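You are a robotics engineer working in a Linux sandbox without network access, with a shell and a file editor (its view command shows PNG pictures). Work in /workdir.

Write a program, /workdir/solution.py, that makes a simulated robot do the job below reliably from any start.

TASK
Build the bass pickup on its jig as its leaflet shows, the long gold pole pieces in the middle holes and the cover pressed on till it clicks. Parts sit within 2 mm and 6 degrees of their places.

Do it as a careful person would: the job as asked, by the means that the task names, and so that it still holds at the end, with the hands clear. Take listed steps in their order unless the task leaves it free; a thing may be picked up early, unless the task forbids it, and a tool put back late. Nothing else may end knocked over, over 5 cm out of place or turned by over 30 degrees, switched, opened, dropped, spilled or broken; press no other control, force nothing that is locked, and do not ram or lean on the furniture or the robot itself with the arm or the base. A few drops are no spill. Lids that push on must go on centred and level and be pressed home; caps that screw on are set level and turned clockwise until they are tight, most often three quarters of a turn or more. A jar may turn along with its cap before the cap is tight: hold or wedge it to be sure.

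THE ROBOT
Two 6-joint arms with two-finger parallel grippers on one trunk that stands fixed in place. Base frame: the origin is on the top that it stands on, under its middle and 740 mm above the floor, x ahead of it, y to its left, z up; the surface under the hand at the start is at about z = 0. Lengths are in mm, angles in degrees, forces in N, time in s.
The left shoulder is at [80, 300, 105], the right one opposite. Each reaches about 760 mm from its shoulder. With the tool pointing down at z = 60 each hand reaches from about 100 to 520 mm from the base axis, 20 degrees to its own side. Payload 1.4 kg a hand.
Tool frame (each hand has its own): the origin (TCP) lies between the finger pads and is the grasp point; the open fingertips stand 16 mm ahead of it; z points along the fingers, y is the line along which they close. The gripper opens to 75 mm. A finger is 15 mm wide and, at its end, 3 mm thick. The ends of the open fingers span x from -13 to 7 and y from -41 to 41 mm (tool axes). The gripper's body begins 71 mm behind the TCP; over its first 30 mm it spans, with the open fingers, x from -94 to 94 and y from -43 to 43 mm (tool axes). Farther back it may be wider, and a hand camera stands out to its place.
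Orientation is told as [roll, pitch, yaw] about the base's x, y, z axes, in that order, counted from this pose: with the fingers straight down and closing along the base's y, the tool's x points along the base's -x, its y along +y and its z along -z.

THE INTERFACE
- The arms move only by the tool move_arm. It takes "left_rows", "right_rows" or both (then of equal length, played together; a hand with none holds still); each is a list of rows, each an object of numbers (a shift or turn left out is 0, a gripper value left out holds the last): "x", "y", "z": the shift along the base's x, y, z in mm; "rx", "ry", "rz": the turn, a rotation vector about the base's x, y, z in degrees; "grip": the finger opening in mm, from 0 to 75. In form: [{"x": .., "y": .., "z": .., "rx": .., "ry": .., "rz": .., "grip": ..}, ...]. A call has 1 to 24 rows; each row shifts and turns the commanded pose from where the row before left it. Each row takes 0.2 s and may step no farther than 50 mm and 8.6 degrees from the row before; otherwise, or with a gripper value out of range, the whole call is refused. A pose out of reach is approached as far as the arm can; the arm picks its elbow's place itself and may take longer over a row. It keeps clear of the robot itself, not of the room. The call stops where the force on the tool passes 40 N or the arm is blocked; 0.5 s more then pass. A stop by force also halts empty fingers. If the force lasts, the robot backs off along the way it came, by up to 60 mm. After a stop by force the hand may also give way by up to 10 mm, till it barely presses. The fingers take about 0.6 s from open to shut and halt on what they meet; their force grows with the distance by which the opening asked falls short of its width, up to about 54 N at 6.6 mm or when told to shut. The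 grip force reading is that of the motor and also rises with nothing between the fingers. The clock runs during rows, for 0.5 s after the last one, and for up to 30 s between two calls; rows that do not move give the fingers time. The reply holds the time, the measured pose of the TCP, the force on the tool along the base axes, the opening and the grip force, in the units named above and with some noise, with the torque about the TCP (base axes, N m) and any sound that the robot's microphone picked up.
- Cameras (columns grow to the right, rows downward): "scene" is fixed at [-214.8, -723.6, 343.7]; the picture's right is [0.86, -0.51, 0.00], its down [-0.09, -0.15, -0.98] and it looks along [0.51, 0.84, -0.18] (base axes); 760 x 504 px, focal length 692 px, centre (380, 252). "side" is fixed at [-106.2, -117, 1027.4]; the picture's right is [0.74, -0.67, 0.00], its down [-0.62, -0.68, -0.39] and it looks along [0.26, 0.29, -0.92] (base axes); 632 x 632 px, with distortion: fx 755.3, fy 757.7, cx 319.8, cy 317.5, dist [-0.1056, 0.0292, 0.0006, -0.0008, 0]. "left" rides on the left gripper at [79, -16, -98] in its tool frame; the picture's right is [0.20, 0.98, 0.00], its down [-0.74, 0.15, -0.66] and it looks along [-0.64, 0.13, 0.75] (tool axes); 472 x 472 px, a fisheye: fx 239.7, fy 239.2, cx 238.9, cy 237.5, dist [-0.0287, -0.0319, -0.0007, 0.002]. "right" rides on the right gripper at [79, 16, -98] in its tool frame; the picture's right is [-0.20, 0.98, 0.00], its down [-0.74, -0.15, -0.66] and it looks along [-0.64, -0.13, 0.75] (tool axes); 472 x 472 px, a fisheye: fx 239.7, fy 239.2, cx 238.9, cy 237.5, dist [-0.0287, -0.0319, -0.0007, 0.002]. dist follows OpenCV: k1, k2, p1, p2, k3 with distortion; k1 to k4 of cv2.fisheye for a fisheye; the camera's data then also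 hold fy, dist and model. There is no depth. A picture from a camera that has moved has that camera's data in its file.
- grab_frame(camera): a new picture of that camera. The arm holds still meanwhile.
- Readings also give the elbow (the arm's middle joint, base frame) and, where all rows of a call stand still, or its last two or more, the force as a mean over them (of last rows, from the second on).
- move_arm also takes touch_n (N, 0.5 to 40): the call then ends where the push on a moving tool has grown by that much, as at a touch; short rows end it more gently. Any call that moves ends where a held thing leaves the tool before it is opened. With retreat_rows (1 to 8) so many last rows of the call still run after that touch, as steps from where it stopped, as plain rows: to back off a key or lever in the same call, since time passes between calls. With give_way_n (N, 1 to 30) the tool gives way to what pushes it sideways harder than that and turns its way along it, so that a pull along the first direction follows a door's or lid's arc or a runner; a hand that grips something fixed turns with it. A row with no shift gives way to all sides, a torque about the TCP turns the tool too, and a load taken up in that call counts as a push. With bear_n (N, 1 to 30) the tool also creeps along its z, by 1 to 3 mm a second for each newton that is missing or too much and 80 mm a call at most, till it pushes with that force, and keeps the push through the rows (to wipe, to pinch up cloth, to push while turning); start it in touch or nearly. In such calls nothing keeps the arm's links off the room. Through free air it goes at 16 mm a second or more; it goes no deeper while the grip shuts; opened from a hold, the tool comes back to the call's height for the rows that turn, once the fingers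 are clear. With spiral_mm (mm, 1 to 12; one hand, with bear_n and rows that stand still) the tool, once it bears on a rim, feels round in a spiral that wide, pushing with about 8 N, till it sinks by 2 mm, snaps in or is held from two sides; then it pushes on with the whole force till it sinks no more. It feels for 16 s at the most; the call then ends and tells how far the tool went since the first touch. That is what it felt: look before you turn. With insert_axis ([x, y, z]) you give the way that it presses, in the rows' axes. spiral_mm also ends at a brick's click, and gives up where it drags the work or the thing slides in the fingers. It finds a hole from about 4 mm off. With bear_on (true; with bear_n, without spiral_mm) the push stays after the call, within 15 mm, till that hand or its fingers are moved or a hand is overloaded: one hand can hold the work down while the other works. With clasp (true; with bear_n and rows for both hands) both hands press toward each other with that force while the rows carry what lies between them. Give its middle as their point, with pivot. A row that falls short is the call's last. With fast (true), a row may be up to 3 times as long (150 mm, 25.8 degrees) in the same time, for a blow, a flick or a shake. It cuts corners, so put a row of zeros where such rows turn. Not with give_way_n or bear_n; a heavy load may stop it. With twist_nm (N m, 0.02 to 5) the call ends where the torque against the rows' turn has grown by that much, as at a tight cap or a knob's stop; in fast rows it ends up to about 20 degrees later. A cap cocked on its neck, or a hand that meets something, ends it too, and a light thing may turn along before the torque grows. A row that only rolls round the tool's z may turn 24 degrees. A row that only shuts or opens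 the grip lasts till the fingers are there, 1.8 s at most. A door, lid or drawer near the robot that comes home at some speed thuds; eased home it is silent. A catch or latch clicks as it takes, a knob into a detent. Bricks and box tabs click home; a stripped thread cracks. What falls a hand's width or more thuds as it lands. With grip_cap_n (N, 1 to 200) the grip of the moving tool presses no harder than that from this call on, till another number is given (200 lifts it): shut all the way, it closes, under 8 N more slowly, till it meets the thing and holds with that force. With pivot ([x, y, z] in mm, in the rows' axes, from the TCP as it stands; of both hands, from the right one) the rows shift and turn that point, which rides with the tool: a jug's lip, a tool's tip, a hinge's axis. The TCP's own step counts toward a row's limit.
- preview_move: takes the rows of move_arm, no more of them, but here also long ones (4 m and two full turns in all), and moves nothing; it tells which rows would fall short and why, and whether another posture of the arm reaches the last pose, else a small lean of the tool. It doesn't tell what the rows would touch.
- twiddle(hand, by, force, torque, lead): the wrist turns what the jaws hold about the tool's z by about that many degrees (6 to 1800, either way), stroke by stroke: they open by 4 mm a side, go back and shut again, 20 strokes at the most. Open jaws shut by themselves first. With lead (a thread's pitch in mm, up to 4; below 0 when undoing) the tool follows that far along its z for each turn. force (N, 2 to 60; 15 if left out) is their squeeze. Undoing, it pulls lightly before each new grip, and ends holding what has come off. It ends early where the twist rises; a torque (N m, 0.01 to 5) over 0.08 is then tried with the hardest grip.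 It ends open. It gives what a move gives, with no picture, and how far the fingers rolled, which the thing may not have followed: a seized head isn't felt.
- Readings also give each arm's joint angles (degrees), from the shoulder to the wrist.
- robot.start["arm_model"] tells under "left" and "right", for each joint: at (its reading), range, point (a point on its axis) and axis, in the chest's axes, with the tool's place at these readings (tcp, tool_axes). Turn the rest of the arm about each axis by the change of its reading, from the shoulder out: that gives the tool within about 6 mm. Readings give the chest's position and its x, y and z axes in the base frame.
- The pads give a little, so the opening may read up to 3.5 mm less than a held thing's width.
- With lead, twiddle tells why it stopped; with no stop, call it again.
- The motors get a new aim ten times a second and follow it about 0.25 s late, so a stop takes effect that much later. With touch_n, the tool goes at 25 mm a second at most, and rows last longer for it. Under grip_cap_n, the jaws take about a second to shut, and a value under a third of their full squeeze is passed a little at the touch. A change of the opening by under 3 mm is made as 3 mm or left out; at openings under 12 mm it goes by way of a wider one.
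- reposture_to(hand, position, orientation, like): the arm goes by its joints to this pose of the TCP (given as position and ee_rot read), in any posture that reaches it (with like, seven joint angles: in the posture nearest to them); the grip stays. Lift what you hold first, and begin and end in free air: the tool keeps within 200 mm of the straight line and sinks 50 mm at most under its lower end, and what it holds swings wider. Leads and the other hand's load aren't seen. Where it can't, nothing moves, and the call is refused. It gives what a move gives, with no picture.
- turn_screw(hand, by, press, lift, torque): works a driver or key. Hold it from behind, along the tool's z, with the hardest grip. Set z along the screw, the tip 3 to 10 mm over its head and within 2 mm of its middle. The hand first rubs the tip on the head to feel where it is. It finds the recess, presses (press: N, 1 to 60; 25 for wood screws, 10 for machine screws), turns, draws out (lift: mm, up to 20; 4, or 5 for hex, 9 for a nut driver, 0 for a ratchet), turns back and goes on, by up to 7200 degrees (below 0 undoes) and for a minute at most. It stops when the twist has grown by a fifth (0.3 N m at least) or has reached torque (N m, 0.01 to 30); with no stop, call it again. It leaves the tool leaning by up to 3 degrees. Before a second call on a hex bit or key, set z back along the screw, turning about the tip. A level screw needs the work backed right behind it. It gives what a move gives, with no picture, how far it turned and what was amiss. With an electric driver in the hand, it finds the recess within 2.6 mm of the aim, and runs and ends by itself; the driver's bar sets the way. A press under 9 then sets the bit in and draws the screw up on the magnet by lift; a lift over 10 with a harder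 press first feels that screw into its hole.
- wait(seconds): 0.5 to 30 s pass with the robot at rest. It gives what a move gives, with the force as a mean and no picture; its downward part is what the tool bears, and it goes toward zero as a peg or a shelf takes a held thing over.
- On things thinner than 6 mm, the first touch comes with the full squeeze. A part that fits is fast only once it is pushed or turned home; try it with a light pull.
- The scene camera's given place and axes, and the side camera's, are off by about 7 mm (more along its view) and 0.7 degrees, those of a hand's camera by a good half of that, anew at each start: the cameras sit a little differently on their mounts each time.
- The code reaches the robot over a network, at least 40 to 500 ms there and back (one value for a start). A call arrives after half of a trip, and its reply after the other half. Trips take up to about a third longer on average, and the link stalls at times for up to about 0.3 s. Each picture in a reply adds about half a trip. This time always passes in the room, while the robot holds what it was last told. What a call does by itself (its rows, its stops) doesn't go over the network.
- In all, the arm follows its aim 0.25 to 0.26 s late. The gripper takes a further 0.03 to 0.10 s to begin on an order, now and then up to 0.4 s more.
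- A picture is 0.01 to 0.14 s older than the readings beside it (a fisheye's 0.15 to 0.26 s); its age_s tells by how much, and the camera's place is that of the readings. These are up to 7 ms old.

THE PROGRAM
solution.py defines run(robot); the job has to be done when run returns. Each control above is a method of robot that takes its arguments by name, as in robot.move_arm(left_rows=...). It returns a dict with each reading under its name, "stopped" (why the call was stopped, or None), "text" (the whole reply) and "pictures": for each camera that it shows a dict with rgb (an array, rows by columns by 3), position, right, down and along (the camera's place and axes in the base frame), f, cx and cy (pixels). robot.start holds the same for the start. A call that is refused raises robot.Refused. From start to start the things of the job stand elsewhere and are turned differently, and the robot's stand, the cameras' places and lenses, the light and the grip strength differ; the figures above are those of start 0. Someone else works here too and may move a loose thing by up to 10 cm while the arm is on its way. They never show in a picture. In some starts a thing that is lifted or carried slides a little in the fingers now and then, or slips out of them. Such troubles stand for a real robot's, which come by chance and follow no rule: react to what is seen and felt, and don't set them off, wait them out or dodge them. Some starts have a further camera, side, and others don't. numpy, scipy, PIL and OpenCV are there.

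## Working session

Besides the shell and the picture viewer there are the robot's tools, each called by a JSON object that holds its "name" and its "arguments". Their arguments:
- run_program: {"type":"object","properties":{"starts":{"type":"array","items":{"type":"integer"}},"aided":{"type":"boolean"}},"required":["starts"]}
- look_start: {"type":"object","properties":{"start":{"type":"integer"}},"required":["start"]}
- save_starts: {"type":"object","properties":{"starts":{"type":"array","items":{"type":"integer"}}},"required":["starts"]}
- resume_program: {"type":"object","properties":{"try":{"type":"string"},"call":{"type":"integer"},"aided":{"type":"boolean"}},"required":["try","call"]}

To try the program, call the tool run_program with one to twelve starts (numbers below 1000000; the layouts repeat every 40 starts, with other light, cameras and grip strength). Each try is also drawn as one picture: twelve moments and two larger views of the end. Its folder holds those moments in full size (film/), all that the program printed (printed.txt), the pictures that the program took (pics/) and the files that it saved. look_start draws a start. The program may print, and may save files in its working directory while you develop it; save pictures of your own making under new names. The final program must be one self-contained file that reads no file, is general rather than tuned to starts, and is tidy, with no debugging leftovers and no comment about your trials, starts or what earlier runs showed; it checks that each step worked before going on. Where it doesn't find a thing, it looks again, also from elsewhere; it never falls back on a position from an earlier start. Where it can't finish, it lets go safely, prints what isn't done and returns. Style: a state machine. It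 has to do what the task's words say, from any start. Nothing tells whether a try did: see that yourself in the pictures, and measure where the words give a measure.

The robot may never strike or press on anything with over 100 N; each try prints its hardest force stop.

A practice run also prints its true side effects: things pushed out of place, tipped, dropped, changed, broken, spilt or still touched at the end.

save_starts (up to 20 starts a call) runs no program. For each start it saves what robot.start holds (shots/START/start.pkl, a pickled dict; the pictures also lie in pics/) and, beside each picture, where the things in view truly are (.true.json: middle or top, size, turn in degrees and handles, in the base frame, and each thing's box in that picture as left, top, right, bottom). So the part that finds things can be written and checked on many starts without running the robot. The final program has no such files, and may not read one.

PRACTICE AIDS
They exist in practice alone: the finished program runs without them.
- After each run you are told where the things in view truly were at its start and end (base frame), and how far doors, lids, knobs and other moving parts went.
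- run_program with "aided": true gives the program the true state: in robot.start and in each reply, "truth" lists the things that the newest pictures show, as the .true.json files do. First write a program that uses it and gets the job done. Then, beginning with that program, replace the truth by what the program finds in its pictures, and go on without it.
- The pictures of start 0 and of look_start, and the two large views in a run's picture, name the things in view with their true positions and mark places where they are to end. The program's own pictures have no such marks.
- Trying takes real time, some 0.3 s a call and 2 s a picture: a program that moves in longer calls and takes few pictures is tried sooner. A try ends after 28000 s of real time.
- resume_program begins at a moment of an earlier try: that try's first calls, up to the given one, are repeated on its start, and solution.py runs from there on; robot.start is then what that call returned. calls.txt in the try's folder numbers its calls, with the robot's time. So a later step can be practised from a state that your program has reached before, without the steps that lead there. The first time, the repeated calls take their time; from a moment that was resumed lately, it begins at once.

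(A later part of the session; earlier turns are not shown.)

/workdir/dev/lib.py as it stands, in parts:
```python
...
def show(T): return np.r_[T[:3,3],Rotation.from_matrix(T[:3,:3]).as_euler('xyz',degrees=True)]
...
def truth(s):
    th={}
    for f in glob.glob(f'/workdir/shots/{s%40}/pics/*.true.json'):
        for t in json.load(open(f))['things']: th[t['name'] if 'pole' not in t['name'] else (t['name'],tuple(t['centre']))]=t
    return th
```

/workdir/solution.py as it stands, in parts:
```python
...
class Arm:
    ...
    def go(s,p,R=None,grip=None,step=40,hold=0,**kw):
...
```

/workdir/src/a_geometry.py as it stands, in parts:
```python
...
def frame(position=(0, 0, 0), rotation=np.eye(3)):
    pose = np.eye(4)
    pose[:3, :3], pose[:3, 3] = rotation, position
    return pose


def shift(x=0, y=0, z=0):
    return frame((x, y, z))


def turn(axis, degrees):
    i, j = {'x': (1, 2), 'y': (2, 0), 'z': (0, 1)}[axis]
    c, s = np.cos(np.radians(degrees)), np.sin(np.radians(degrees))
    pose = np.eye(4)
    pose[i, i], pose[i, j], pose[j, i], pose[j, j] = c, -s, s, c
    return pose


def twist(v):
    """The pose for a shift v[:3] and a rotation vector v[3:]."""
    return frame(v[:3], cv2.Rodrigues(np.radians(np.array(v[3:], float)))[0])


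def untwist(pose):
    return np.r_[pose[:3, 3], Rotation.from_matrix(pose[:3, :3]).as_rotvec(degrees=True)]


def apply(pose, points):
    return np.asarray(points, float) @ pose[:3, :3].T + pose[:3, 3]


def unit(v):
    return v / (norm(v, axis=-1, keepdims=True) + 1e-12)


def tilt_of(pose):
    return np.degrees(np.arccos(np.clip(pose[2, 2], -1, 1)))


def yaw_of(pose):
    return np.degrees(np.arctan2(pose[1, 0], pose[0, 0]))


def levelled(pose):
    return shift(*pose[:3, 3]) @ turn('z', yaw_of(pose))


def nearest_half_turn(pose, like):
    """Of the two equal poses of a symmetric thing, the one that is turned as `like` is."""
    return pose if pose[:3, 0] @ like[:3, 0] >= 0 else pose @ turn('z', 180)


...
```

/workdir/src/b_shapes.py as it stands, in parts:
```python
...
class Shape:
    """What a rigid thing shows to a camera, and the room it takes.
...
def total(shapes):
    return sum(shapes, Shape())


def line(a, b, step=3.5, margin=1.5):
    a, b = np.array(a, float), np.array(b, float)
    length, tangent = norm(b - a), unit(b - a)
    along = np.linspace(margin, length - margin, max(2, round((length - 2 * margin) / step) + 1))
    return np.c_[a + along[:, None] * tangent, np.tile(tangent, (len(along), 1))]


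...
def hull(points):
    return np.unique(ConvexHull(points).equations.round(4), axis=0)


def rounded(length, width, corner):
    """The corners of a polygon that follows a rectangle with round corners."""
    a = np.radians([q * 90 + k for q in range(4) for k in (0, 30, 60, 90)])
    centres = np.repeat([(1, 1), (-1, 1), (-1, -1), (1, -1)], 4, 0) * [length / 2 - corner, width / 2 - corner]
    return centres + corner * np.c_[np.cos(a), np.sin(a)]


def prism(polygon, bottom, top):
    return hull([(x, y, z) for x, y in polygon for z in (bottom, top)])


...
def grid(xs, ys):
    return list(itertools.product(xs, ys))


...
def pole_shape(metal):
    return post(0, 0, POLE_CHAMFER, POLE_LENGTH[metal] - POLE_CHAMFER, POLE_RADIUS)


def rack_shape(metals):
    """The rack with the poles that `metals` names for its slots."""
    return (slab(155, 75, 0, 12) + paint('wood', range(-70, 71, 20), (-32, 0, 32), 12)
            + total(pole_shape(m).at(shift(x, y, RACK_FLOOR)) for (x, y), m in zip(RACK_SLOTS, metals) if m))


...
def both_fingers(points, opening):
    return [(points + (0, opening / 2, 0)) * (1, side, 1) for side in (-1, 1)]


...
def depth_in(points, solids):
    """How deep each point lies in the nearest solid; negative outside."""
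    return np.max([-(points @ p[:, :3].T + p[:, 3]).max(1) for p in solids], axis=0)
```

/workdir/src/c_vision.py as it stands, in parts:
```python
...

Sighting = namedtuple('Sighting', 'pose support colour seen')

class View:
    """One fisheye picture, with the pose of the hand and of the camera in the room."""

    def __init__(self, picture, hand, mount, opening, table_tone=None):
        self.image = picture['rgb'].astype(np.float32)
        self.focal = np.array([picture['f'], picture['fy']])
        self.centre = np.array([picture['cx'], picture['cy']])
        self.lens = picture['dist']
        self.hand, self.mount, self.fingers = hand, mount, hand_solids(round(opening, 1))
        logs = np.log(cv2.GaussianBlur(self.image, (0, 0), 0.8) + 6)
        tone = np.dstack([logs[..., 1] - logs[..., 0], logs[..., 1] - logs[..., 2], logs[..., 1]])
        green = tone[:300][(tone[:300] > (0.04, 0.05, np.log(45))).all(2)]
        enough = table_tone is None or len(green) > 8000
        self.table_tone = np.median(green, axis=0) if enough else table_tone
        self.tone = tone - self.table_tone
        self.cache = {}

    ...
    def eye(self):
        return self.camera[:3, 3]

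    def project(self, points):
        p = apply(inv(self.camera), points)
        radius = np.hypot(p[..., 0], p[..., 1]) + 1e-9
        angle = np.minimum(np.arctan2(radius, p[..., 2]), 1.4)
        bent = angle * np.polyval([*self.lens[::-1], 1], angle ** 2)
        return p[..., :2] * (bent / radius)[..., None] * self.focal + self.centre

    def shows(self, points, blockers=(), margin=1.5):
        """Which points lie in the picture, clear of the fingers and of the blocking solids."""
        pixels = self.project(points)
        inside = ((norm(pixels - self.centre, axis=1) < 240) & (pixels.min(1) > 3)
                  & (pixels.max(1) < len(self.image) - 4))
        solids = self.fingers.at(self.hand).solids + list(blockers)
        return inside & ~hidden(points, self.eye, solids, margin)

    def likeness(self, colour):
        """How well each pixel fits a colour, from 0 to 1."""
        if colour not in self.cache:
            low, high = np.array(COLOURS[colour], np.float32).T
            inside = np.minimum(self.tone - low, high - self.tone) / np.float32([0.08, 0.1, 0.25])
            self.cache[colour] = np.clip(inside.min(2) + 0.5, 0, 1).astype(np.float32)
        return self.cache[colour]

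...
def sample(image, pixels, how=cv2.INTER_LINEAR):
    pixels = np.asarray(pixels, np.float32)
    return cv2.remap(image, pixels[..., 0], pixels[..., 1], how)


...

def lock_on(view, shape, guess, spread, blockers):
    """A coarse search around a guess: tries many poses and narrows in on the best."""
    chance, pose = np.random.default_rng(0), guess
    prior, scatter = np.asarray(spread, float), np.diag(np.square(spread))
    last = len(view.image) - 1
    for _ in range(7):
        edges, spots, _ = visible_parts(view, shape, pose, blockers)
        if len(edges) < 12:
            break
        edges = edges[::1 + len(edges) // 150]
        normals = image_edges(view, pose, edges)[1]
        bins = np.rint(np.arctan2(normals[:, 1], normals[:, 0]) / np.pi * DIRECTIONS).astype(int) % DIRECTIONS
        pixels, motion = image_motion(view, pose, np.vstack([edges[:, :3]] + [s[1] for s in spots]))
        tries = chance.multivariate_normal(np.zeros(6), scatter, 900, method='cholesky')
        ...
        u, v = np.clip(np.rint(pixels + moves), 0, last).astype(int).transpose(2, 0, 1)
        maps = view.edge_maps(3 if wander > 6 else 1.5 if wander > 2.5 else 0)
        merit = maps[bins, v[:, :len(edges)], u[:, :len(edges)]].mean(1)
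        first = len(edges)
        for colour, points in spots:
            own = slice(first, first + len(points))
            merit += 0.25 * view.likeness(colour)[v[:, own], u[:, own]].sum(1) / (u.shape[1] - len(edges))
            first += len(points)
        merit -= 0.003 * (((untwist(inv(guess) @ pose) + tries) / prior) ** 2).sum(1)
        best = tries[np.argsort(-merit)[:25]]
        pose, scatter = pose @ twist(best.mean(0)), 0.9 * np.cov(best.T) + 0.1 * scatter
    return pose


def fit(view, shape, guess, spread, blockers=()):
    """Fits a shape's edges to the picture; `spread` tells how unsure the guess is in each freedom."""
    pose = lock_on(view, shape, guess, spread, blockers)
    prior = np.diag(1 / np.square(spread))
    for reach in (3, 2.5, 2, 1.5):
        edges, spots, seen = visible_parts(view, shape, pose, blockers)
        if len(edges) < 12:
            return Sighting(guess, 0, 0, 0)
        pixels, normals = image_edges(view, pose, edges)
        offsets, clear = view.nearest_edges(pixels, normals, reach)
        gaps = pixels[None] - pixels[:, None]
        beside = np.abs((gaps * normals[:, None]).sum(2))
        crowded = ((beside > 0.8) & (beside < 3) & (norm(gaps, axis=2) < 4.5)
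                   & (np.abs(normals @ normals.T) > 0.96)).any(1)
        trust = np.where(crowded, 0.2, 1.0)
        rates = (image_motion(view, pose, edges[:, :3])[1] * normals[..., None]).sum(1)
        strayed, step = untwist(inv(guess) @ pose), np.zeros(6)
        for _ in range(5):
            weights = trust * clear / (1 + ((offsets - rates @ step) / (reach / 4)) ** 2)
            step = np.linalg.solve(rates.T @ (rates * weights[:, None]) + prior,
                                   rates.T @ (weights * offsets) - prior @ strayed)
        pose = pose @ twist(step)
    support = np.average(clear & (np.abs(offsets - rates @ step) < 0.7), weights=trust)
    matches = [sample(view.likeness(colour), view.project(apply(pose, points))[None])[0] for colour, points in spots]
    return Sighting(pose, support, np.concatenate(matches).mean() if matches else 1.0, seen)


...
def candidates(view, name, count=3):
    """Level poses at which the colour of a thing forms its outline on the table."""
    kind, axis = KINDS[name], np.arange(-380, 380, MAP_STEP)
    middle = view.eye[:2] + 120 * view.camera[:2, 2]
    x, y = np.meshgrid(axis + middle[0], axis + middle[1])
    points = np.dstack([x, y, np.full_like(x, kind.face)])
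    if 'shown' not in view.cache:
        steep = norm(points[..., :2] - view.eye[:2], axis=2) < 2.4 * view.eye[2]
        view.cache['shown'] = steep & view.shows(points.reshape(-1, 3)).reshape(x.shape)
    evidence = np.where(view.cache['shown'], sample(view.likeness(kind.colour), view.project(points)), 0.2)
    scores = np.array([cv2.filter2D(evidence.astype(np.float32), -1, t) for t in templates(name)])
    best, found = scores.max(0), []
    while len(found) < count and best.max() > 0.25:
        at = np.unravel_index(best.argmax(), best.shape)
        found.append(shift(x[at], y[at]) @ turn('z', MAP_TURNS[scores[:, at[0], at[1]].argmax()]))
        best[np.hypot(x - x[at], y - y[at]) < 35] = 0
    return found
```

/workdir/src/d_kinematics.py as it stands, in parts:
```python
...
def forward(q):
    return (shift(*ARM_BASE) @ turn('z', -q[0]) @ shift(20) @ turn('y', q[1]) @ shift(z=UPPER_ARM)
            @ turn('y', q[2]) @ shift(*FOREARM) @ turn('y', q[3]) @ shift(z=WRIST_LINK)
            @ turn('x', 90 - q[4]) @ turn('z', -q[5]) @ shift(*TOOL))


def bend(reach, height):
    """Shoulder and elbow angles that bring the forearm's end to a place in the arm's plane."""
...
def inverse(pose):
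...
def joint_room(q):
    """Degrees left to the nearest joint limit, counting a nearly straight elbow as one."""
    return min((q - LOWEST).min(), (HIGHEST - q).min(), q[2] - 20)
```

```bash
cd /workdir; python - <<'E'
p='src/c_vision.py'; s=open(p).read()
s=s.replace("Sighting = namedtuple('Sighting', 'pose support colour seen')","""

class Sighting(namedtuple('Sighting', 'pose support colour seen doubt')):
    \"\"\"A fitted pose; the shares of its edges found, of its colour matched and of it in view; its covariance.\"\"\"

    @property
    def quality(self):
        return self.support * min(1, self.colour + 0.3) * min(1, self.seen + 0.5)""".lstrip('\n').join(['\n','']))
s=s.replace('''def lock_on(view, shape, guess, spread, blockers):''','''def lock_on(view, shape, guess, scatter, blockers):''')
s=s.replace('''    chance, pose = np.random.default_rng(0), guess
    prior, scatter = np.asarray(spread, float), np.diag(np.square(spread))
    last = len(view.image) - 1
    for _ in range(7):''','''    chance, pose, prior, last = np.random.default_rng(0), guess, inv(scatter), len(view.image) - 1
    for _ in range(9):''')
s=s.replace('''        merit -= 0.003 * (((untwist(inv(guess) @ pose) + tries) / prior) ** 2).sum(1)
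''','''        strayed = untwist(inv(guess) @ pose) + tries
        merit -= 0.003 * (strayed @ prior * strayed).sum(1)
''')
a=s.index('def fit('); b=s.index('    for reach in (3')
s=s[:a]+'''def fit(view, shape, guess, spread, blockers=(), depth=0.0):
    """Fits a shape's edges to the picture.

    `spread` tells how unsure the guess is in its six freedoms, `depth` how much more along the sight line.
    """
    along = np.r_[depth * unit(apply(inv(guess), view.eye)), 0, 0, 0]
    scatter = np.diag(np.square(spread)) + np.outer(along, along)
    pose, prior = lock_on(view, shape, guess, scatter, blockers), inv(scatter)
'''+s[b:]
s=s.replace("return Sighting(guess, 0, 0, 0)","return Sighting(guess, 0, 0, 0, scatter)")
s=s.replace('''            step = np.linalg.solve(rates.T @ (rates * weights[:, None]) + prior,
                                   rates.T @ (weights * offsets) - prior @ strayed)
''','''            doubt = inv(rates.T @ (rates * weights[:, None]) + prior)
            step = doubt @ (rates.T @ (weights * offsets) - prior @ strayed)
''')
s=s.replace("if matches else 1.0, seen)","if matches else 1.0, seen, doubt)")
s=s.replace('''    if 'shown' not in view.cache:
        steep = norm(points[..., :2] - view.eye[:2], axis=2) < 2.4 * view.eye[2]
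        view.cache['shown'] = steep & view.shows(points.reshape(-1, 3)).reshape(x.shape)
    evidence = np.where(view.cache['shown'], sample(view.likeness(kind.colour), view.project(points)), 0.2)
''','''    coarse = points[::2, ::2]
    shown = view.shows(coarse.reshape(-1, 3)).reshape(coarse.shape[:2]).repeat(2, 0).repeat(2, 1)
    shown &= norm(points[..., :2] - view.eye[:2], axis=2) < 2.4 * view.eye[2]
    evidence = np.where(shown, sample(view.likeness(kind.colour), view.project(points)), 0.2)
''')
open(p,'w').write(s)
E
cat > src/f_sight.py <<'E'
# ----------------------------------------------------------------------------- perception


class Sight:
    """Takes pictures, remembers where things were seen, and learns the arm's errors from them.

    A Kalman filter holds the offsets of the six joints and the jig's place (x, y, yaw). It is
    fed by things that lie flat on the table and by the jig, which is screwed down.
    """

    def __init__(self, robot, arm):
        self.robot, self.arm = robot, arm
        self.mount, self.table_tone, self.seen = CAMERA_MOUNT, None, {}
        self.state = np.zeros(9)
        self.doubt = np.diag(np.square([0.01, 0.7, 0.7, 3, 3, 3, 300, 300, 90]))

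    def hand_at(self, joints):
        return forward(joints + self.state[:6])

    def joints_for(self, hand):
        return inverse(hand) - self.state[:6]

    @property
    def hand(self):
        return self.hand_at(self.arm.joints)

    def where(self, name):
        if name == 'jig':
            return shift(*self.state[6:8]) @ turn('z', self.state[8])
        joints, from_hand = self.seen[name]
        pose = self.hand_at(joints) @ from_hand
        return pose if name == 'baseplate' else shift(z=-pose[2, 3]) @ levelled(pose)

    def remember(self, name, view, pose):
        self.seen[name] = view.joints, inv(view.hand) @ pose

    def look(self):
        picture = self.robot.grab_frame(camera='left')['pictures']['left']
        axes = np.array([picture['right'], picture['down'], picture['along']]).T
        joints = inverse(frame(picture['position'], Rotation.from_matrix(axes).as_matrix()) @ inv(CAMERA_MOUNT))
        view = View(picture, joints, self.hand_at(joints), self.mount, self.arm.opening, self.table_tone)
        self.table_tone = view.table_tone
        return view

    def calibrate_mount(self):
        """Finds where the camera truly sits on the hand, from the outline of the open fingers."""
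        view = self.look()
        view.fingers = Shape()
        found = fit(view, OPEN_FINGERS, view.hand, (4, 3.5, 5, 0.3, 0.3, 0.3))
        if found.support > 0.75:
            self.mount = inv(found.pose) @ view.camera
        return found.support > 0.75

    def anchor(self, name, view, found):
        """Learns from a thing that stands on the table; gives its pose in the corrected view."""
        from_hand, is_jig = inv(view.hand) @ found.pose, name == 'jig'
        if is_jig and 'jig' not in self.seen:
            far_side = turn('z', -90)
            self.state[6:] = *found.pose[:2, 3], yaw_of(nearest_half_turn(found.pose, far_side))
        rows = [0, 1, 2, 3, 4, 5] if is_jig else [2, 3, 4]

        def mismatch(state):
            pose = forward(view.joints + state[:6]) @ from_hand
            ideal = shift(*state[6:8]) @ turn('z', state[8]) if is_jig else shift(z=-pose[2, 3]) @ levelled(pose)
            return untwist(inv(nearest_half_turn(ideal, pose)) @ pose)[rows]

        self.doubt += np.diag(np.square([0.02, 0.08, 0.08, 0.15, 0.1, 0.1, 0, 0, 0]))
        noise = (4 * found.doubt + np.diag(np.square([1.5, 1.5, 0.7, 0.3, 0.3, 0.4])))[np.ix_(rows, rows)]
        error = mismatch(self.state)
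        rates = np.array([mismatch(self.state + step) - error for step in 0.01 * np.eye(9)]).T / 0.01
        surprise = inv(rates @ self.doubt @ rates.T + noise)
        if error @ surprise @ error < 40:
            gain = self.doubt @ rates.T @ surprise
            self.state -= gain @ error
            self.doubt -= gain @ rates @ self.doubt
        view.hand = self.hand_at(view.joints)
        self.seen[name] = view.joints, from_hand
        return view.hand @ from_hand

    def detect(self, view, name, blockers=()):
        """Searches a whole picture for a thing; the best sighting that could be it, or None."""
        lean = 1.5 + np.sqrt(self.doubt[3, 3] + self.doubt[4, 4])
        shape, sightings = KINDS[name].shape, []
        for guess in candidates(view, name):
            depth = norm(guess[:3, 3] - view.eye) ** 2 / view.eye[2] * np.radians(lean) / 2
            if name == 'baseplate':
                starts = [guess @ shift(z=11.5) @ turn(axis, angle)
                          for axis, angle in (('x', 0), ('x', 20), ('x', -20), ('y', 14), ('y', -14))]
                sightings += [fit(view, shape, start, (5, 4, 2, 7, 6, 5), blockers, depth + 15) for start in starts]
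            else:
                sightings.append(fit(view, shape, guess, (5, 5, 2, lean, lean, 5), blockers, depth))
        return max((s for s in sightings if self.plausible(view, name, s, lean)), key=lambda s: s.quality, default=None)

    @staticmethod
    def plausible(view, name, found, lean):
        distance, height = norm(found.pose[:3, 3] - view.eye), found.pose[2, 3]
        if name == 'baseplate':
            height -= np.clip(height, 0, 35)
        return (found.quality > 0.62 and found.colour > 0.55 and distance < 420
                and abs(height) < 4 + 1.5 * distance * np.radians(lean)
                and tilt_of(found.pose) < 3 * lean + (32 if name == 'baseplate' else 4))

    def scan(self, view, names):
        """Looks for things in a picture and notes those it shows; gives their names."""
        shown = []
        for name in names:
            found = self.detect(view, name)
            if found:
                shown.append(name)
                if name == 'baseplate' or (found.quality < 0.75 and name != 'jig'):
                    self.remember(name, view, found.pose)
                else:
                    self.anchor(name, view, found)
        return shown


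E
sed -i 's/def __init__(self, picture, hand, mount, opening, table_tone=None):/def __init__(self, picture, joints, hand, mount, opening, table_tone):/; s/        self.hand, self.mount, self.fingers = hand, mount, hand_solids(round(opening, 1))/        self.joints, self.hand, self.mount = joints, hand, mount\n        self.fingers = hand_solids(round(opening, 1))/' src/c_vision.py
cat > /tmp/t.py <<'E'
exec(open('/workdir/dev/lib.py').read())
class R:
    def grab_frame(s,camera): return {'pictures':{'left':s.p}}
class A: opening=75
NM={'baseplate':'brass baseplate','cover':'blue pickup cover'}
for s in(0,39,6,24,2,28,13):
    L=[o['pictures']['left'] for o in pickle.load(open(f'runs/006_start{s}/log.pkl','rb')) if 'left' in o.get('pictures',{})]
    L=[pickle.load(open(f'shots/{s}/start.pkl','rb'))['pictures']['left']]+L
    r=R(); S=Sight(r,A()); r.p=L[0]; S.calibrate_mount(); T=truth(s); print('start',s); t0=time.time()
    for i,p in enumerate(L):
        r.p=p; v=S.look(); out=[]
        for n in ['cover','jig','rack','cream coil','black coil','baseplate']:
            f=S.detect(v,n)
            if f:
                if n=='baseplate' or (f.quality<.75 and n!='jig'): S.remember(n,v,f.pose)
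                else: S.anchor(n,v,f)
                w=S.where(n); t=T.get(NM.get(n,n))
                out.append('%s q%.2f d%d '%(n[:5],f.quality,norm(f.pose[:3,3]-v.eye))+(('e%d'%norm(w[:2,3]-t['centre'][:2])+(' t%d/%d'%(tilt_of(w),t['tilt']) if n=='baseplate' else '')) if t else '(%d,%d)'%tuple(w[:2,3])))
        print('  ',i,' | '.join(out))
    print('  ',S.state,'%.1f s'%(time.time()-t0))
E
time python /tmp/t.py
```

```text
start 0
   0 cover q0.83 d261 e13 | jig q0.91 d250 (141,205) | rack q0.95 d237 (158,209) | cream q0.88 d261 e4 | basep q0.96 d221 e7 t23/22
   1 basep q1.00 d331 e3 t20/22
   2 cover q0.95 d328 e8 | basep q1.00 d308 e5 t19/22
   3 cover q0.83 d363 e17 | jig q0.95 d324 (147,201) | rack q0.95 d329 (150,44) | basep q0.91 d344 e14 t23/22
   4 rack q0.69 d365 (115,93)
   5 cover q0.80 d389 e14 | jig q0.87 d314 (149,201) | rack q0.99 d367 (151,49) | basep q0.82 d389 e307 t30/22
   6 cover q0.79 d361 e12 | jig q0.98 d303 (149,203) | rack q0.98 d364 (151,49) | cream q0.81 d339 e8 | basep q0.97 d323 e10 t23/22
   7 cover q0.68 d371 e11 | jig q0.79 d316 (149,203) | cream q0.83 d318 e8
   8 black q0.93 d297 e12
   [  0.00   1.00  -0.96   3.24  -3.59   0.51 149.16 203.41 -90.92] 15.6 s
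start 39
   0 cover q0.98 d238 e13 | jig q0.83 d244 (139,213) | rack q0.93 d245 (148,216) | black q0.72 d388 e447 | basep q0.92 d281 e4 t0/0
   1 rack q0.62 d405 (366,604) | basep q0.92 d326 e7 t1/0
   2 cover q1.00 d320 e8 | basep q0.98 d417 e26 t8/0
   3 cover q0.99 d345 e11 | jig q0.92 d332 (148,201) | rack q1.00 d342 (173,12)
   4 cream q0.92 d323 e18 | black q0.96 d288 e14
   5 cover q1.00 d354 e14 | jig q0.87 d318 (149,203) | rack q0.96 d397 (175,15) | cream q0.97 d301 e13
   6 cover q1.00 d324 e12 | jig q0.98 d300 (149,203) | rack q0.97 d382 (176,16) | basep q0.87 d372 e11 t1/0
   7 jig q0.87 d312 (150,204) | basep q0.87 d348 e6 t0/0
   8 black q0.72 d313 e13
   [  0.01   1.04  -0.85   2.93  -2.32   2.91 150.11 204.16 -90.99] 17.7 s
start 6
   0 cover q1.00 d292 e10 | rack q0.81 d325 (449,497) | cream q1.00 d235 e23 | black q0.93 d226 e25
   1 rack q0.84 d389 (418,464) | cream q0.90 d387 e59 | black q0.93 d349 e49
   2 cover q1.00 d375 e38 | jig q0.82 d348 (225,98) | cream q0.98 d354 e32 | black q0.93 d348 e30 | basep q0.82 d302 e27 t22/26
   3 cover q0.99 d394 e15 | jig q0.88 d344 (225,110) | rack q0.99 d403 (306,-34) | cream q0.83 d415 e8 | basep q1.00 d322 e5 t21/26
   4 
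   5 jig q0.69 d387 (249,99)
   6 jig q0.81 d365 (251,99) | cream q0.82 d407 e10 | black q0.97 d379 e12 | basep q0.99 d293 e7 t21/26
   7 black q0.98 d380 e11
   8 
   [  0.01   0.97  -1.55   2.10  -1.75   0.97 252.11  99.32 -90.97] 20.3 s
start 24
   0 cover q1.00 d296 e13 | rack q0.82 d319 (426,498) | black q0.99 d232 e34
   1 rack q0.82 d390 (418,473) | black q0.91 d350 e36
   2 cover q1.00 d379 e33 | jig q0.84 d353 (229,87) | black q0.88 d351 e45
   3 cover q0.99 d398 e48 | jig q0.97 d342 (227,90) | rack q0.72 d414 (337,-21)
   4 
   5 jig q0.80 d376 (227,90) | rack q0.91 d341 (222,144) | cream q0.97 d296 e34 | basep q0.96 d308 e33 t10/8
   6 jig q0.88 d363 (231,89) | black q0.93 d378 e30 | basep q0.93 d308 e21 t7/8
   7 black q0.98 d386 e8
   8 
   [  0.00   0.52  -0.02   2.95  -3.04  -1.99 232.82  91.31 -87.93] 18.6 s
start 2
   0 cover q1.00 d285 e20 | jig q0.72 d268 (233,415) | rack q1.00 d232 (239,239) | cream q0.91 d411 e31
   1 cover q0.99 d367 e24 | jig q0.98 d330 (235,422)
   2 cover q0.99 d409 e19 | jig q0.87 d367 (234,418) | rack q1.00 d319 (236,245)
   3 rack q1.00 d348 (236,242)
   4 
   5 rack q0.98 d343 (240,241)
   6 jig q0.89 d358 (235,418) | rack q1.00 d322 (235,246) | basep q0.72 d398 e444 t17/16
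   7 jig q0.92 d338 (238,418) | rack q1.00 d325 (237,247) | basep q0.93 d323 e23 t15/16
   8 basep q0.95 d299 e25 t15/16
   [ -0.01  -0.02   0.56   6.11   0.79  -0.33 238.08 419.08 -90.55] 20.6 s
start 28
   0 cover q1.00 d292 e15 | rack q0.81 d335 (442,494) | cream q1.00 d239 e36 | black q0.68 d375 e516 | basep q0.89 d225 e41 t28/26
   1 rack q0.86 d390 (412,463) | cream q0.81 d373 e60
   2 cover q1.00 d383 e61 | jig q0.82 d346 (206,99) | cream q0.99 d358 e49 | basep q0.86 d318 e55 t29/26
   3 cover q1.00 d412 e26 | jig q0.89 d345 (204,118) | rack q0.98 d393 (192,-68) | cream q0.68 d410 e27 | basep q0.90 d349 e20 t27/26
   4 black q0.99 d356 e13
   5 jig q0.75 d391 (211,113) | black q0.99 d319 e23 | basep q0.84 d384 e17 t25/26
   6 jig q0.83 d365 (226,101) | cream q0.83 d411 e23 | black q0.97 d315 e30 | basep q0.81 d349 e31 t27/26
   7 cream q0.78 d411 e27 | basep q0.75 d367 e30 t22/26
   8 
   [  0.01   0.36  -0.56   4.87  -1.95  -0.05 228.68 102.17 -91.96] 19.3 s
start 13
   0 cover q1.00 d237 e11 | jig q0.94 d235 (239,311) | rack q0.98 d255 (321,144) | black q0.99 d308 e19
   1 cover q1.00 d363 e10 | jig q0.92 d328 (243,314) | black q0.97 d356 e17
   2 cover q1.00 d364 e13 | jig q0.94 d334 (244,313) | rack q1.00 d347 (321,144)
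   3 rack q1.00 d371 (321,142) | basep q1.00 d316 e16 t0/0
   4 
   5 jig q0.81 d359 (245,312) | rack q0.99 d414 (322,144) | basep q0.95 d319 e13 t2/0
   6 cover q1.00 d405 e17 | jig q0.89 d331 (246,312) | rack q0.98 d387 (322,145) | basep q0.98 d309 e13 t2/0
   7 cover q1.00 d403 e14 | jig q0.86 d327 (247,312) | cream q0.86 d297 e16
   8 cream q0.98 d294 e18
   [ -0.00   0.80  -1.09   4.47   0.30  -0.13 247.52 312.35 -89.37] 15.9 s
real	2m9.145s
user	3m50.222s
sys	0m0.251s
```

```bash
cd /workdir; cat > src/e_arm.py <<'E'
# ------------------------------------------------------------------------------------ arm


class Blocked(Exception):
    """A move ended early."""


class Arm:
    """The left arm, driven by its joints.

    Each joint trails its command by its friction. Fine moves therefore always arrive from the
    side on which a descent runs, and add the lag that the last such arrival showed.
    """

    WAY = np.array([1, 1, 1, -1, 1, 1.0])
    FRICTION = np.array([0.4, 1.0, 1.1, 1.3, 1.15, 0.8])
    RUN_UP = np.array([0.9, 0.6, 0.6, 0.9, 0.8, 0.8])

    def __init__(self, robot):
        self.robot, self.sounds = robot, []
        self.read(robot.start)
        self.command, self.lag = self.joints, self.WAY * self.FRICTION

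    def read(self, reply):
        turned = Rotation.from_euler('xyz', reply['left_ee_rot'], degrees=True).as_matrix()
        self.joints = inverse(frame(reply['left_position'], turned) @ TOOL_DOWN)
        self.opening, self.reply = max(0.0, reply['left_grip_width']), reply

    def send(self, rows, **options):
        self.read(self.robot.move_arm(left_rows=rows, **options))
        if self.reply['stopped']:
            self.command = self.joints
            raise Blocked(self.reply['stopped'])

    def follow(self, legs, rest=1, grip=None):
        """Runs the command through legs, each a set of joint angles and the longest step toward it."""
        rows, start = [], self.command
        for goal, step in legs:
            goal = np.clip(goal, LOWEST + 0.3, HIGHEST - 0.3)
            marks = [forward(start + t * (goal - start)) for t in np.linspace(0, 1, 6)]
            sizes = np.array([np.abs(norm(untwist(inv(a) @ b).reshape(2, 3), axis=1)) for a, b in zip(marks, marks[1:])])
            count = max(1, int(np.ceil(5 * (sizes / (step, 7.5)).max())))
            poses = [forward(start + t * (goal - start)) for t in np.linspace(0, 1, count + 1)]
            for a, b in zip(poses, poses[1:]):
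                change = np.r_[(b - a)[:3, 3], untwist(b @ inv(a))[3:]]
                rows.append(dict(zip(('x', 'y', 'z', 'rx', 'ry', 'rz'), change.tolist())))
            start = goal
        rows += [{'x': 0} for _ in range(rest)]
        if grip is not None:
            rows[0]['grip'] = float(grip)
        for first in range(0, len(rows), 24):
            self.send(rows[first:first + 24])
        self.command = start

    def grip(self, opening):
        self.send([{'grip': float(opening)}, {'x': 0}])

    def arrive(self, joints, via=(), grip=None):
        """Comes to rest at these joint angles, from a little above, ready to descend."""
        goal = joints + self.lag
        back = goal - self.WAY * (2 * self.FRICTION + self.RUN_UP)
        self.follow([*via, (back, 25), (goal - self.WAY * 0.5, 12), (goal, 2)], rest=2, grip=grip)
        self.lag = self.command - self.joints

    def descend(self, joints, step=3.0):
        """Goes on from an arrival, without turning any joint back."""
        self.follow([(joints + self.lag, step)], rest=2)

    def ascend(self, change, step=6.0):
        """Rises by a change of the joints, first taking up the slack of those that lift."""
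        lifting = np.array([0, 1, 1, 1, 0, 0], bool)
        start = np.where(lifting, self.joints + self.lag - 2 * self.WAY * self.FRICTION, self.command)
        self.follow([(start, 15), (start + change, step)])

    def route(self, goal):
        """Legs to other joint angles: nearly straight, but around the arm's own base."""
        def polar(q):
            reach = UPPER_ARM * np.sin(np.radians(q[1])) + apply(turn('y', q[1] + q[2]), FOREARM)[0]
            height = UPPER_ARM * np.cos(np.radians(q[1])) + apply(turn('y', q[1] + q[2]), FOREARM)[2]
            return np.array([q[0], reach, height, q[1] + q[2] + q[3], q[4], q[5]])

        first, last, legs = polar(self.joints), polar(goal), []
        sweep = np.radians(min(abs(last[0] - first[0]), 170))
        for t in np.linspace(0, 1, 3 + int(sweep * 5))[1:-1]:
            base, reach, height, pitch, roll, spin = first + t * (last - first)
            chord = np.sin(sweep + 1e-6) / (np.sin((1 - t) * (sweep + 1e-6)) / first[1] + np.sin(t * (sweep + 1e-6)) / last[1])
            shoulder, elbow = bend(max(chord, min(reach, 165)), height)
            legs.append((np.array([base, shoulder, elbow, min(pitch - shoulder - elbow, 86), roll, spin]), 40))
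        return legs


E
cat > src/g_plan.py <<'E'
# ------------------------------------------------------------------------------- planning

Part = namedtuple('Part', 'shape width tips top')
PARTS = {
    'baseplate': Part(KINDS['baseplate'].shape, 54, -0.3, PLATE_THICKNESS),
    'cream coil': Part(KINDS['cream coil'].shape, 23, 8.5, COIL_HEIGHT),
    'black coil': Part(KINDS['black coil'].shape, 23, 9.5, COIL_HEIGHT),
    'silver pole': Part(pole_shape('silver'), 9.5, 12.5, POLE_LENGTH['silver']),
    'gold pole': Part(pole_shape('gold'), 9.5, 14.5, POLE_LENGTH['gold']),
    'cover': Part(COVER, 52, 9, COVER_HEIGHT),
}

# A part's seat on an earlier step's part (or the jig); the heights above the seat at which
# it first meets something and at which it is let go.
Step = namedtuple('Step', 'part base seat meets release')
STEPS = ([Step('baseplate', None, shift(z=JIG_HEIGHT), 8, 0),
          Step('cream coil', 0, shift(0, ROW, PLATE_THICKNESS), 12, 0),
          Step('black coil', 0, shift(0, -ROW, PLATE_THICKNESS), 12, 7)]
         + [Step('silver pole', coil, shift(x), 16, 5) for coil in (1, 2) for x in (HOLES[0], HOLES[3])]
         + [Step('gold pole', coil, shift(x), 16, 5) for coil in (1, 2) for x in (HOLES[1], HOLES[2])]
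         + [Step('cover', 0, shift(z=PLATE_THICKNESS), 17, 0)])

MAST = prism([(45, -35), (45, 35), (20, 60), (-200, 60), (-200, -60), (20, -60)], 0, 500)
PEDESTAL = prism(rounded(90, 90, 45) + ARM_BASE[:2], 0, 150)
TIP_MIDDLE = np.array([2, 0, FINGER_TIP])
FINGER_SKIN = np.array([(x, y, z) for z, back, thick in ((16, -4, 3), (5, -15, 5), (-10, -30, 8), (-30, -50, 17),
                                                         (-50, -70, 26), (-71, -94, 26))
                        for x, y in ((7.5, 0), (7.5, thick), (back / 2, thick * 0.7), (back, 0), (back, 4))])
BODY_SKIN = np.array(grid((-94, -40, 15), (-50, 50)) + grid((60, 100), (-40, 10)))
BODY_SKIN = np.array([(x, y, z) for x, y in BODY_SKIN for z in (-75, -120)], float)


def hold(x, z, yaw, lean):
    """The hand in a part's frame: fingertips at (x, 0, z), leaning `lean` away from the camera's side."""
    return (shift(x, 0, z + 5.75 * abs(np.sin(np.radians(lean)))) @ turn('z', yaw) @ TOOL_DOWN
            @ turn('y', -lean) @ shift(*-TIP_MIDDLE))


def leaflet_behind(x):
    """The room that the leaflet, which leans back, could take behind something that reaches to x."""
    return hull([(max(x + 15, 380) + back + 0.57 * z, y, z) for back in (0, 300) for y in (-100, 800) for z in (0, 270)])


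def clearance(hand, opening, near, far):
    """The least room between the hand and solids: `near` ones are seen, `far` ones only roughly known."""
    skin = apply(hand, np.vstack(both_fingers(FINGER_SKIN, opening) + [BODY_SKIN]))
    return min(-depth_in(skin, near).max() if near else 99, -depth_in(skin, far).max() - 8)


def within_reach(hand, joints_for):
    """Joint angles for a pose, with the tool leaning outward as much as the reach demands."""
    heading = np.degrees(np.arctan2(*(hand[:2, 3] - ARM_BASE[:2])[::-1]))
    pivot = shift(*hand[:3, 3]) @ turn('z', heading)
    options = [joints_for(pivot @ turn('y', -lean) @ inv(pivot) @ hand) for lean in range(0, 60, 3)]
    return next((q for q in options if joint_room(q) > 3), max(options, key=joint_room))


def viewpoint(target, spin, height):
    """A hand pose over a point, from which the camera has the point in the middle of its view."""
    heading = np.degrees(np.arctan2(*(target[:2] - ARM_BASE[:2])[::-1]))
    return shift(*target[:2]) @ turn('z', heading + spin) @ hold(0, height, 0, 5)


E
cat > src/h_job.py <<'E'
# -------------------------------------------------------------------------------- the job

SURVEY = [np.array([-heading, *posture, 90, 0], float) for heading, posture in (
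    (-20, (-15, 105, 80)), (-60, (5, 90, 80)), (25, (5, 90, 80)), (-80, (-20, 110, 80)), (65, (-15, 105, 80)),
    (120, (-20, 110, 80)), (-20, (25, 62, 85)), (-150, (-20, 110, 80)))]
TRAVEL_HEIGHT = 80.0


class Job:
    """The state machine. Each state is a method that gives the next state."""

    def __init__(self, robot):
        self.arm = Arm(robot)
        self.sight = Sight(robot, self.arm)
        self.built = []
        self.tries = 0

    def run(self):
        state = self.calibrate
        while state:
            state = state()

    # ------------------------------------------------------------------ what the job knows

    @property
    def step(self):
        return STEPS[len(self.built)]

    @property
    def part(self):
        return PARTS[self.step.part]

    @property
    def is_pole(self):
        return self.step.part.endswith('pole')

    @property
    def source(self):
        return 'rack' if self.is_pole else self.step.part

    @property
    def loose(self):
        names = {'rack' if step.part.endswith('pole') else step.part for step in STEPS[len(self.built):]}
        return [name for name in KINDS if name in names]

    @property
    def seat(self):
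        """This step's seat in the jig's frame."""
        return self.step.seat if self.step.base is None else self.built[self.step.base] @ self.step.seat

    def assembly(self, without=None):
        return JIG + total(PARTS[step.part].shape.at(pose)
                           for index, (step, pose) in enumerate(zip(STEPS, self.built)) if index != without)

    def find_jig(self, view, blockers=()):
        """The jig's pose in a picture, and with it the present place of the part that takes the next one."""
        found = fit(view, self.assembly(), self.sight.where('jig'), (4, 4, 3, 1, 1, 1.5), blockers)
        if found.support < 0.55:
            return None
        before = view.hand
        jig = self.sight.anchor('jig', view, found)
        if self.step.base is not None:
            blockers = Shape(solids=blockers).at(view.hand @ inv(before)).solids
            base = self.step.base
            others = self.assembly(without=base).at(jig).solids[2 + 2 * (base > 0):]
            found = fit(view, PARTS[STEPS[base].part].shape, jig @ self.built[base],
                        (0.4, 0.4, 0.02, 0.02, 0.02, 0.4), blockers + others)
            if found.support > 0.6 and found.seen > 0.45:
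                self.built[base] = inv(jig) @ found.pose
        return jig

    # ------------------------------------------------------------------------------- moves

    def rise(self, height):
        """Lifts the fingertips straight up to a height, if they are lower."""
        hand = self.sight.hand
        missing = height - apply(hand, TIP_MIDDLE)[2]
        if missing > 2:
            self.arm.ascend(within_reach(shift(z=missing) @ hand, self.sight.joints_for) - self.arm.joints, 15)

    def travel(self, joints, grip=None):
        self.rise(TRAVEL_HEIGHT)
        hand = self.sight.hand_at(joints)
        missing = TRAVEL_HEIGHT - apply(hand, TIP_MIDDLE)[2]
        above = within_reach(shift(z=missing) @ hand, self.sight.joints_for) if missing > 0 else joints
        self.arm.arrive(joints, self.arm.route(above) + [(above, 40)], grip)

    def obstacles(self):
        near = self.assembly().at(self.sight.where('jig')).solids
        for name in self.loose:
            if name != self.source and name in self.sight.seen:
                shape = rack_shape(['gold'] * 8) if name == 'rack' else KINDS[name].shape
                near = near + shape.at(self.sight.where(name)).solids
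        return near

    def plan_grasp(self, pose):
        """The best way to hold the part that lies at `pose`, judged at both ends of the carry."""
        part, near = self.part, self.obstacles()
        outline = apply(self.sight.where(self.source), np.c_[rounded(*KINDS[self.source].size, 0), np.zeros(16)])
        far = [MAST, PEDESTAL, leaflet_behind(outline[:, 0].max())]
        seat = self.sight.where('jig') @ self.seat
        yaws = range(0, 360, 15) if self.is_pole else (0, 180)
        offsets = (0,) if self.is_pole else (0, -6, 6) if self.step.part == 'baseplate' else (0, -10, 10, -20, 20)
        opening = part.width + 13

        def cost(hand, rise, near):
            q = self.sight.joints_for(hand)
            room = min(joint_room(q), joint_room(self.sight.joints_for(shift(z=rise) @ hand)))
            gap = clearance(hand, opening, near, far)
            return 30 * max(0, 4 - room) + 0.1 * max(0, 12 - room) + 3 * max(0, 3 - gap) + 0.1 * max(0, 12 - gap) + abs(q[5] - 0) / 100

        best = None
        for offset, lean in itertools.product(offsets, range(-20, 36, 5)):
            grasps = [hold(offset, part.tips, yaw, lean) for yaw in yaws]
            seats = [seat @ turn('z', yaw) for yaw in (range(0, 360, 90) if self.is_pole else (0, 180))]
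            for grasp in grasps:
                placing = grasps[0] if self.is_pole else grasp
                picking = cost(pose @ grasp, part.top - part.tips + 10, near) + abs(offset) / 8 + abs(lean) / 10
                if best is None or picking < best[0]:
                    price, target = min(((cost(s @ placing, self.step.meets + 12, []), i) for i, s in enumerate(seats)))
                    if best is None or picking + price < best[0]:
                        best = picking + price, grasp, seats[target] @ placing @ inv(grasp)
        self.grasp, self.seat_turn = best[1], inv(seat) @ best[2]
        self.opening = opening
        return best[0]

    # ------------------------------------------------------------------------------ states

    def calibrate(self):
        self.arm.grip(75)
        self.sight.calibrate_mount()
        return self.study_jig

    def survey(self, name):
        for posture in [None] + SURVEY:
            if posture is not None:
                self.travel(posture, 75)
            if name in self.sight.scan(self.sight.look(), ['jig'] * (not self.built) + self.loose):
                return True
        return False

    def study_jig(self):
        if not self.survey('jig'):
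            return None
        for spin in (-60, 0, 60):
            self.travel(within_reach(viewpoint(self.sight.where('jig')[:3, 3], spin, 95), self.sight.joints_for))
            self.sight.scan(self.sight.look(), ['jig'] + self.loose)
        return self.search

    def search(self):
        if self.source in self.sight.seen or self.survey(self.source):
            return self.inspect
        return None

    def inspect(self):
        """Looks at the part from close above, where it was last seen, and plans the grasp."""
        pose = self.sight.where(self.source)
        self.travel(within_reach(viewpoint(pose[:3, 3], 0, 90), self.sight.joints_for), 75)
        view = self.sight.look()
        if self.source not in self.sight.scan(view, self.loose):
            del self.sight.seen[self.source]
            return self.search
        self.pick_offset = np.eye(4)
        if self.is_pole:
            self.metals = rack_metals(view, self.sight.where('rack'))
            slots = [i for i, metal in enumerate(self.metals) if metal and self.step.part.startswith(metal)]
            self.slot = slots[0]
            self.pick_offset = shift(*RACK_SLOTS[self.slot], RACK_FLOOR)
        self.plan_grasp(self.sight.where(self.source) @ self.pick_offset)
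        return self.approach

    def sight_source(self, view, spread):
        shape = rack_shape(self.metals) if self.is_pole else self.part.shape
        joints, from_hand = self.sight.seen[self.source]
        found = fit(view, shape, self.sight.hand_at(joints) @ from_hand, spread)
        if found.quality < 0.55:
            return None
        if self.source == 'baseplate':
            self.sight.remember(self.source, view, found.pose)
            return found.pose @ self.pick_offset
        return self.sight.anchor(self.source, view, found) @ self.pick_offset

    def approach(self):
        """Steers the open fingers to just above their grasp."""
        hover = shift(z=self.part.top - self.part.tips + 7)
        pose = self.sight.where(self.source) @ self.pick_offset
        self.travel(within_reach(shift(z=20) @ pose @ hover @ self.grasp, self.sight.joints_for), self.opening)
        for _ in range(6):
            view = self.sight.look()
            pose = self.sight_source(view, (4, 4, 3, 1.5, 1.5, 2))
            if pose is None:
                return self.inspect
            goal = pose @ hover @ self.grasp
            error = untwist(inv(view.hand) @ goal)
            if (np.abs(error) < (1.5, 1.2, 3, 1.5, 2, 1.5)).all():
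                self.goal = pose @ self.grasp
                return self.take
            self.arm.arrive(self.sight.joints_for(goal))
        return self.inspect

    def take(self):
        press = 3 if self.step.part == 'baseplate' else 0
        self.arm.descend(self.sight.joints_for(shift(z=-press) @ self.goal))
        self.sight.look()
        self.arm.grip(0)
        view = self.sight.look()
        self.held = inv(self.grasp)
        if self.is_pole:
            pose = self.sight_source(view, (1.5, 1.5, 1.5, 0.5, 0.5, 1))
            if pose is not None:
                self.held = inv(view.hand) @ pose
        self.arm.ascend(within_reach(shift(z=15) @ self.sight.hand, self.sight.joints_for) - self.arm.joints, 4)
        self.rise(TRAVEL_HEIGHT)
        if self.sight_held(self.sight.look(), 3) is None:
            self.arm.grip(75)
            return self.inspect
        return self.align

    def sight_held(self, view, slack=1.0):
        """The pose of the part in the fingers, or None if it isn't there."""
        if abs(self.arm.opening - self.part.width + 1.5) > 5:
            return None
        if self.is_pole:
            return view.hand @ self.held
        found = fit(view, self.part.shape, view.hand @ self.held, slack * np.array([1, 0.6, 1, 1, 1.5, 0.7]))
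        if found.quality < 0.55:
            return None
        self.held = inv(view.hand) @ found.pose
        return found.pose

    def sight_both(self):
        """A picture of the held part over its seat: the view, and the seat's pose in it."""
        view = self.sight.look()
        pose = self.sight_held(view)
        if pose is None:
            return view, None
        jig = self.find_jig(view, self.part.shape.at(pose).solids)
        return view, None if jig is None else jig @ self.seat @ self.seat_turn

    def align(self):
        """Steers the held part to just above its seat."""
        hover = shift(z=self.step.meets + 3.5)
        seat = self.sight.where('jig') @ self.seat @ self.seat_turn
        self.travel(within_reach(shift(z=8) @ seat @ hover @ inv(self.held), self.sight.joints_for))
        for _ in range(8):
            view, seat = self.sight_both()
            if seat is None:
                return None
            error = untwist(inv(seat @ hover) @ view.hand @ self.held)
            if (np.abs(error) < (0.45, 0.45, 2, 1, 1, 3 if self.is_pole else 0.5)).all():
                break
            self.arm.arrive(self.sight.joints_for(seat @ hover @ inv(self.held)))
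        self.goal = view.hand
        self.down = -seat[:3, 2] * (self.step.meets + 3.5 + error[2] - self.step.release + (2 if self.step.release == 0 else 0))
        return self.insert

    def insert(self):
        self.arm.descend(self.sight.joints_for(shift(*self.down) @ self.goal), 2.5)
        view, seat = self.sight_both()
        if seat is None:
            return None
        error = untwist(inv(seat) @ view.hand @ self.held)
        if error[2] > self.step.meets - 3:
            self.tries += 1
            if self.tries > 3:
                return None
            return self.align
        return self.release

    def release(self):
        self.tries = 0
        self.arm.grip(self.part.width + 9)
        self.rise(TRAVEL_HEIGHT - 5)
        self.arm.grip(75)
        view = self.sight.look()
        guess = self.sight.where('jig') @ self.seat
        jig = self.find_jig(view, self.part.shape.at(guess).solids)
        found = fit(view, self.part.shape, jig @ self.seat, (0.7, 0.7, 2, 1.5, 1.5, 1), self.assembly().at(jig).solids[4:])
        error = untwist(inv(jig @ self.seat) @ found.pose)
        self.built.append(self.seat @ (np.eye(4) if self.is_pole else twist(error * (1, 1, 0, 0, 0, 1))))
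        return self.search if len(self.built) < len(STEPS) else None


def rack_metals(view, pose):
    """What stands in each slot of the rack: 'gold', 'silver' or None."""
    return ['gold' if abs(x) > 40 else 'silver' for x, y in RACK_SLOTS]


def run(robot):
    Job(robot).run()
E
cat > dev/debug.py <<'E'


# ---- development hooks
import pickle, sys, time, traceback
np.set_printoptions(precision=2, suppress=True, linewidth=200, floatmode='fixed', sign=' ')
LOG, CALLS, OUT = [], [0], open('log.txt', 'w')
def dbg(*a): print(*a, file=OUT); OUT.flush()
def _show(T): return np.r_[T[:3, 3], Rotation.from_matrix(T[:3, :3]).as_euler('xyz', degrees=True)]
class Spy:
    def __init__(s, r): s.r = r; s.start = r.start; s.Refused = r.Refused; s.t = 0
    def __getattr__(s, n):
        def call(**k):
            o = getattr(s.r, n)(**k); CALLS[0] += 1; s.t = o.get('time_s', s.t)
            if n not in ('grab_frame', 'preview_move'):
                extra = [l for l in o['text'].split('\n') if not l.startswith(('left_', 'right_', 'chest', 'time_s'))]
                dbg('   #%d t%.0f %s n%d %s' % (CALLS[0], s.t, n[:4], len(k.get('left_rows', ())), {a: b for a, b in k.items() if 'rows' not in a or a == 'retreat_rows'} or ''), o['left_position'], 'F', o['left_force'], 'g', o['left_grip_width'], o['left_gripper_force'], o['stopped'] or '', ' | '.join(extra)[:300])
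                if 'truth' in o: LOG.append(('truth', CALLS[0], o['truth']))
            elif n == 'preview_move': dbg('   #%d preview' % CALLS[0], o['text'][:300])
            elif 'truth' in o: LOG.append(('truth', CALLS[0], o['truth']))
            return o
        return call
_look = Sight.look
def look(self):
    v = _look(self); v.number = CALLS[0]
    LOG.append(('view', v.number, v.joints, v.hand, v.mount, self.arm.opening, v.table_tone)); return v
Sight.look = look
_fit, DEPTH = fit, [0]
def fit(view, shape, guess, spread, blockers=(), depth=0.0):
    r = _fit(view, shape, guess, spread, blockers, depth); who = sys._getframe(1).f_code.co_name
    if who != 'detect':
        LOG.append(('fit', view.number, who, view.hand, view.mount, shape.__dict__, guess, spread, list(blockers), depth, tuple(r)))
        dbg('     fit@%d %s d' % (view.number, who), untwist(inv(guess) @ r.pose), 'sup %.2f col %.2f seen %.2f' % tuple(r[1:4]))
    return r
_detect = Sight.detect
def detect(self, view, name, *a, **k):
    r = _detect(self, view, name, *a, **k)
    if r: dbg('     detect@%d %s' % (view.number, name), _show(r.pose), 'sup %.2f col %.2f seen %.2f d%d' % (*r[1:4], norm(r.pose[:3, 3] - view.eye)))
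    return r
Sight.detect = detect
_arrive = Arm.arrive
def arrive(self, joints, *a, **k):
    try: _arrive(self, joints, *a, **k)
    finally: dbg('     arrive q', joints.round(), 'miss', self.joints - joints, 'lag', self.lag)
Arm.arrive = arrive
def _tracer(frame_, event, arg):
    if frame_.f_code.co_filename != run.__code__.co_filename or not frame_.f_code.co_qualname.startswith('Job.') or '<' in frame_.f_code.co_qualname: return None
    last = {}
    def local(f, ev, a):
        for k in ('error', 'best', 'level', 'verdict'):
            v = f.f_locals.get(k)
            if v is not None and last.get(k) is not v and (k != 'best' or ev == 'return'):
                last[k] = v; dbg('    >%s %s' % (f.f_code.co_name, k), v if k != 'best' else (round(float(v[0]), 1), _show(v[1])))
        return local
    return local
def _state(name):
    f = getattr(Job, name)
    def g(self):
        dbg('STATE', name, len(self.built), 'off', self.sight.state[:6]); return f(self)
    g.__name__ = name; setattr(Job, name, g)
import inspect as _inspect
_src = _inspect.getsource(Job) if False else None
for _n in STATE_NAMES: _state(_n)
def run(robot):
    spy = Spy(robot); job = Job(spy); t0 = time.time()
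    if 'hook' in globals(): hook(job, spy)
    sys.settrace(_tracer)
    try: job.run()
    except Exception: dbg(traceback.format_exc()); print(traceback.format_exc()[-400:])
    finally:
        sys.settrace(None); pickle.dump(LOG, open('log.pkl', 'wb')); print('built', len(job.built), 'calls', CALLS[0], 'sim %.0f real %.0f' % (spy.t, time.time() - t0))
E
cat > build.py <<'E'
import glob,sys,re
src=''.join(open(f).read() for f in sorted(glob.glob('/workdir/src/*.py')))
if 'final' not in sys.argv:
    body=src[src.index('-- states\n'):]; body=body[:re.search(r'\n\S',body).start()]
    names=re.findall(r'\n    def (\w+)\(self\):',body)
    src+=f'\nSTATE_NAMES={names}\n'+open('/workdir/dev/debug.py').read()
    for a in sys.argv[1:]: src+='\n'+open(a).read()
compile(src,'solution.py','exec'); open('/workdir/solution.py','w').write(src); print(len(src.split('\n')),'lines')
E
cat > dev/h1.py <<'E'
def hook(job,spy):
    global STEPS
    STEPS=STEPS[:3]
E
python build.py dev/h1.py; cat > /tmp/t.py <<'E'
exec(open('/workdir/dev/lib.py').read())
for q in SURVEY:
    h=forward(q); print(q,show(h)[:3],show(h@CAMERA_MOUNT)[:3],(h@CAMERA_MOUNT)[:3,2])
E
python /tmp/t.py
```

```text
1183 lines
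[ 20.00 -15.00 105.00  80.00  90.00   0.00] [ 243.30  233.28  175.71] [ 148.27  250.42  258.14] [ 0.76 -0.14 -0.63]
[ 60.00   5.00  90.00  80.00  90.00   0.00] [ 194.71   66.68  163.19] [ 136.70  134.35  253.60] [ 0.47 -0.55 -0.70]
[-25.00   5.00  90.00  80.00  90.00   0.00] [ 304.17  413.86  163.19] [ 231.70  361.97  253.60] [ 0.58  0.42 -0.70]
[ 80.00 -20.00 110.00  80.00  90.00   0.00] [  90.06  129.53  168.79] [  57.38  220.39  251.22] [ 0.26 -0.73 -0.63]
[-65.00 -15.00 105.00  80.00  90.00   0.00] [ 142.44  476.79  175.71] [ 117.09  383.62  258.14] [ 0.20  0.75 -0.63]
[-120.00  -20.00  110.00   80.00   90.00    0.00] [-26.55 449.91 168.79] [  35.23  375.70  251.22] [-0.50  0.60 -0.63]
[ 20.00  25.00  62.00  85.00  90.00   0.00] [ 401.08  175.86  172.92] [ 308.81  191.99  258.62] [ 0.74 -0.13 -0.66]
[150.00 -20.00 110.00  80.00  90.00   0.00] [-89.91 213.45 168.79] [-15.70 275.23 251.22] [-0.60 -0.50 -0.63]
```

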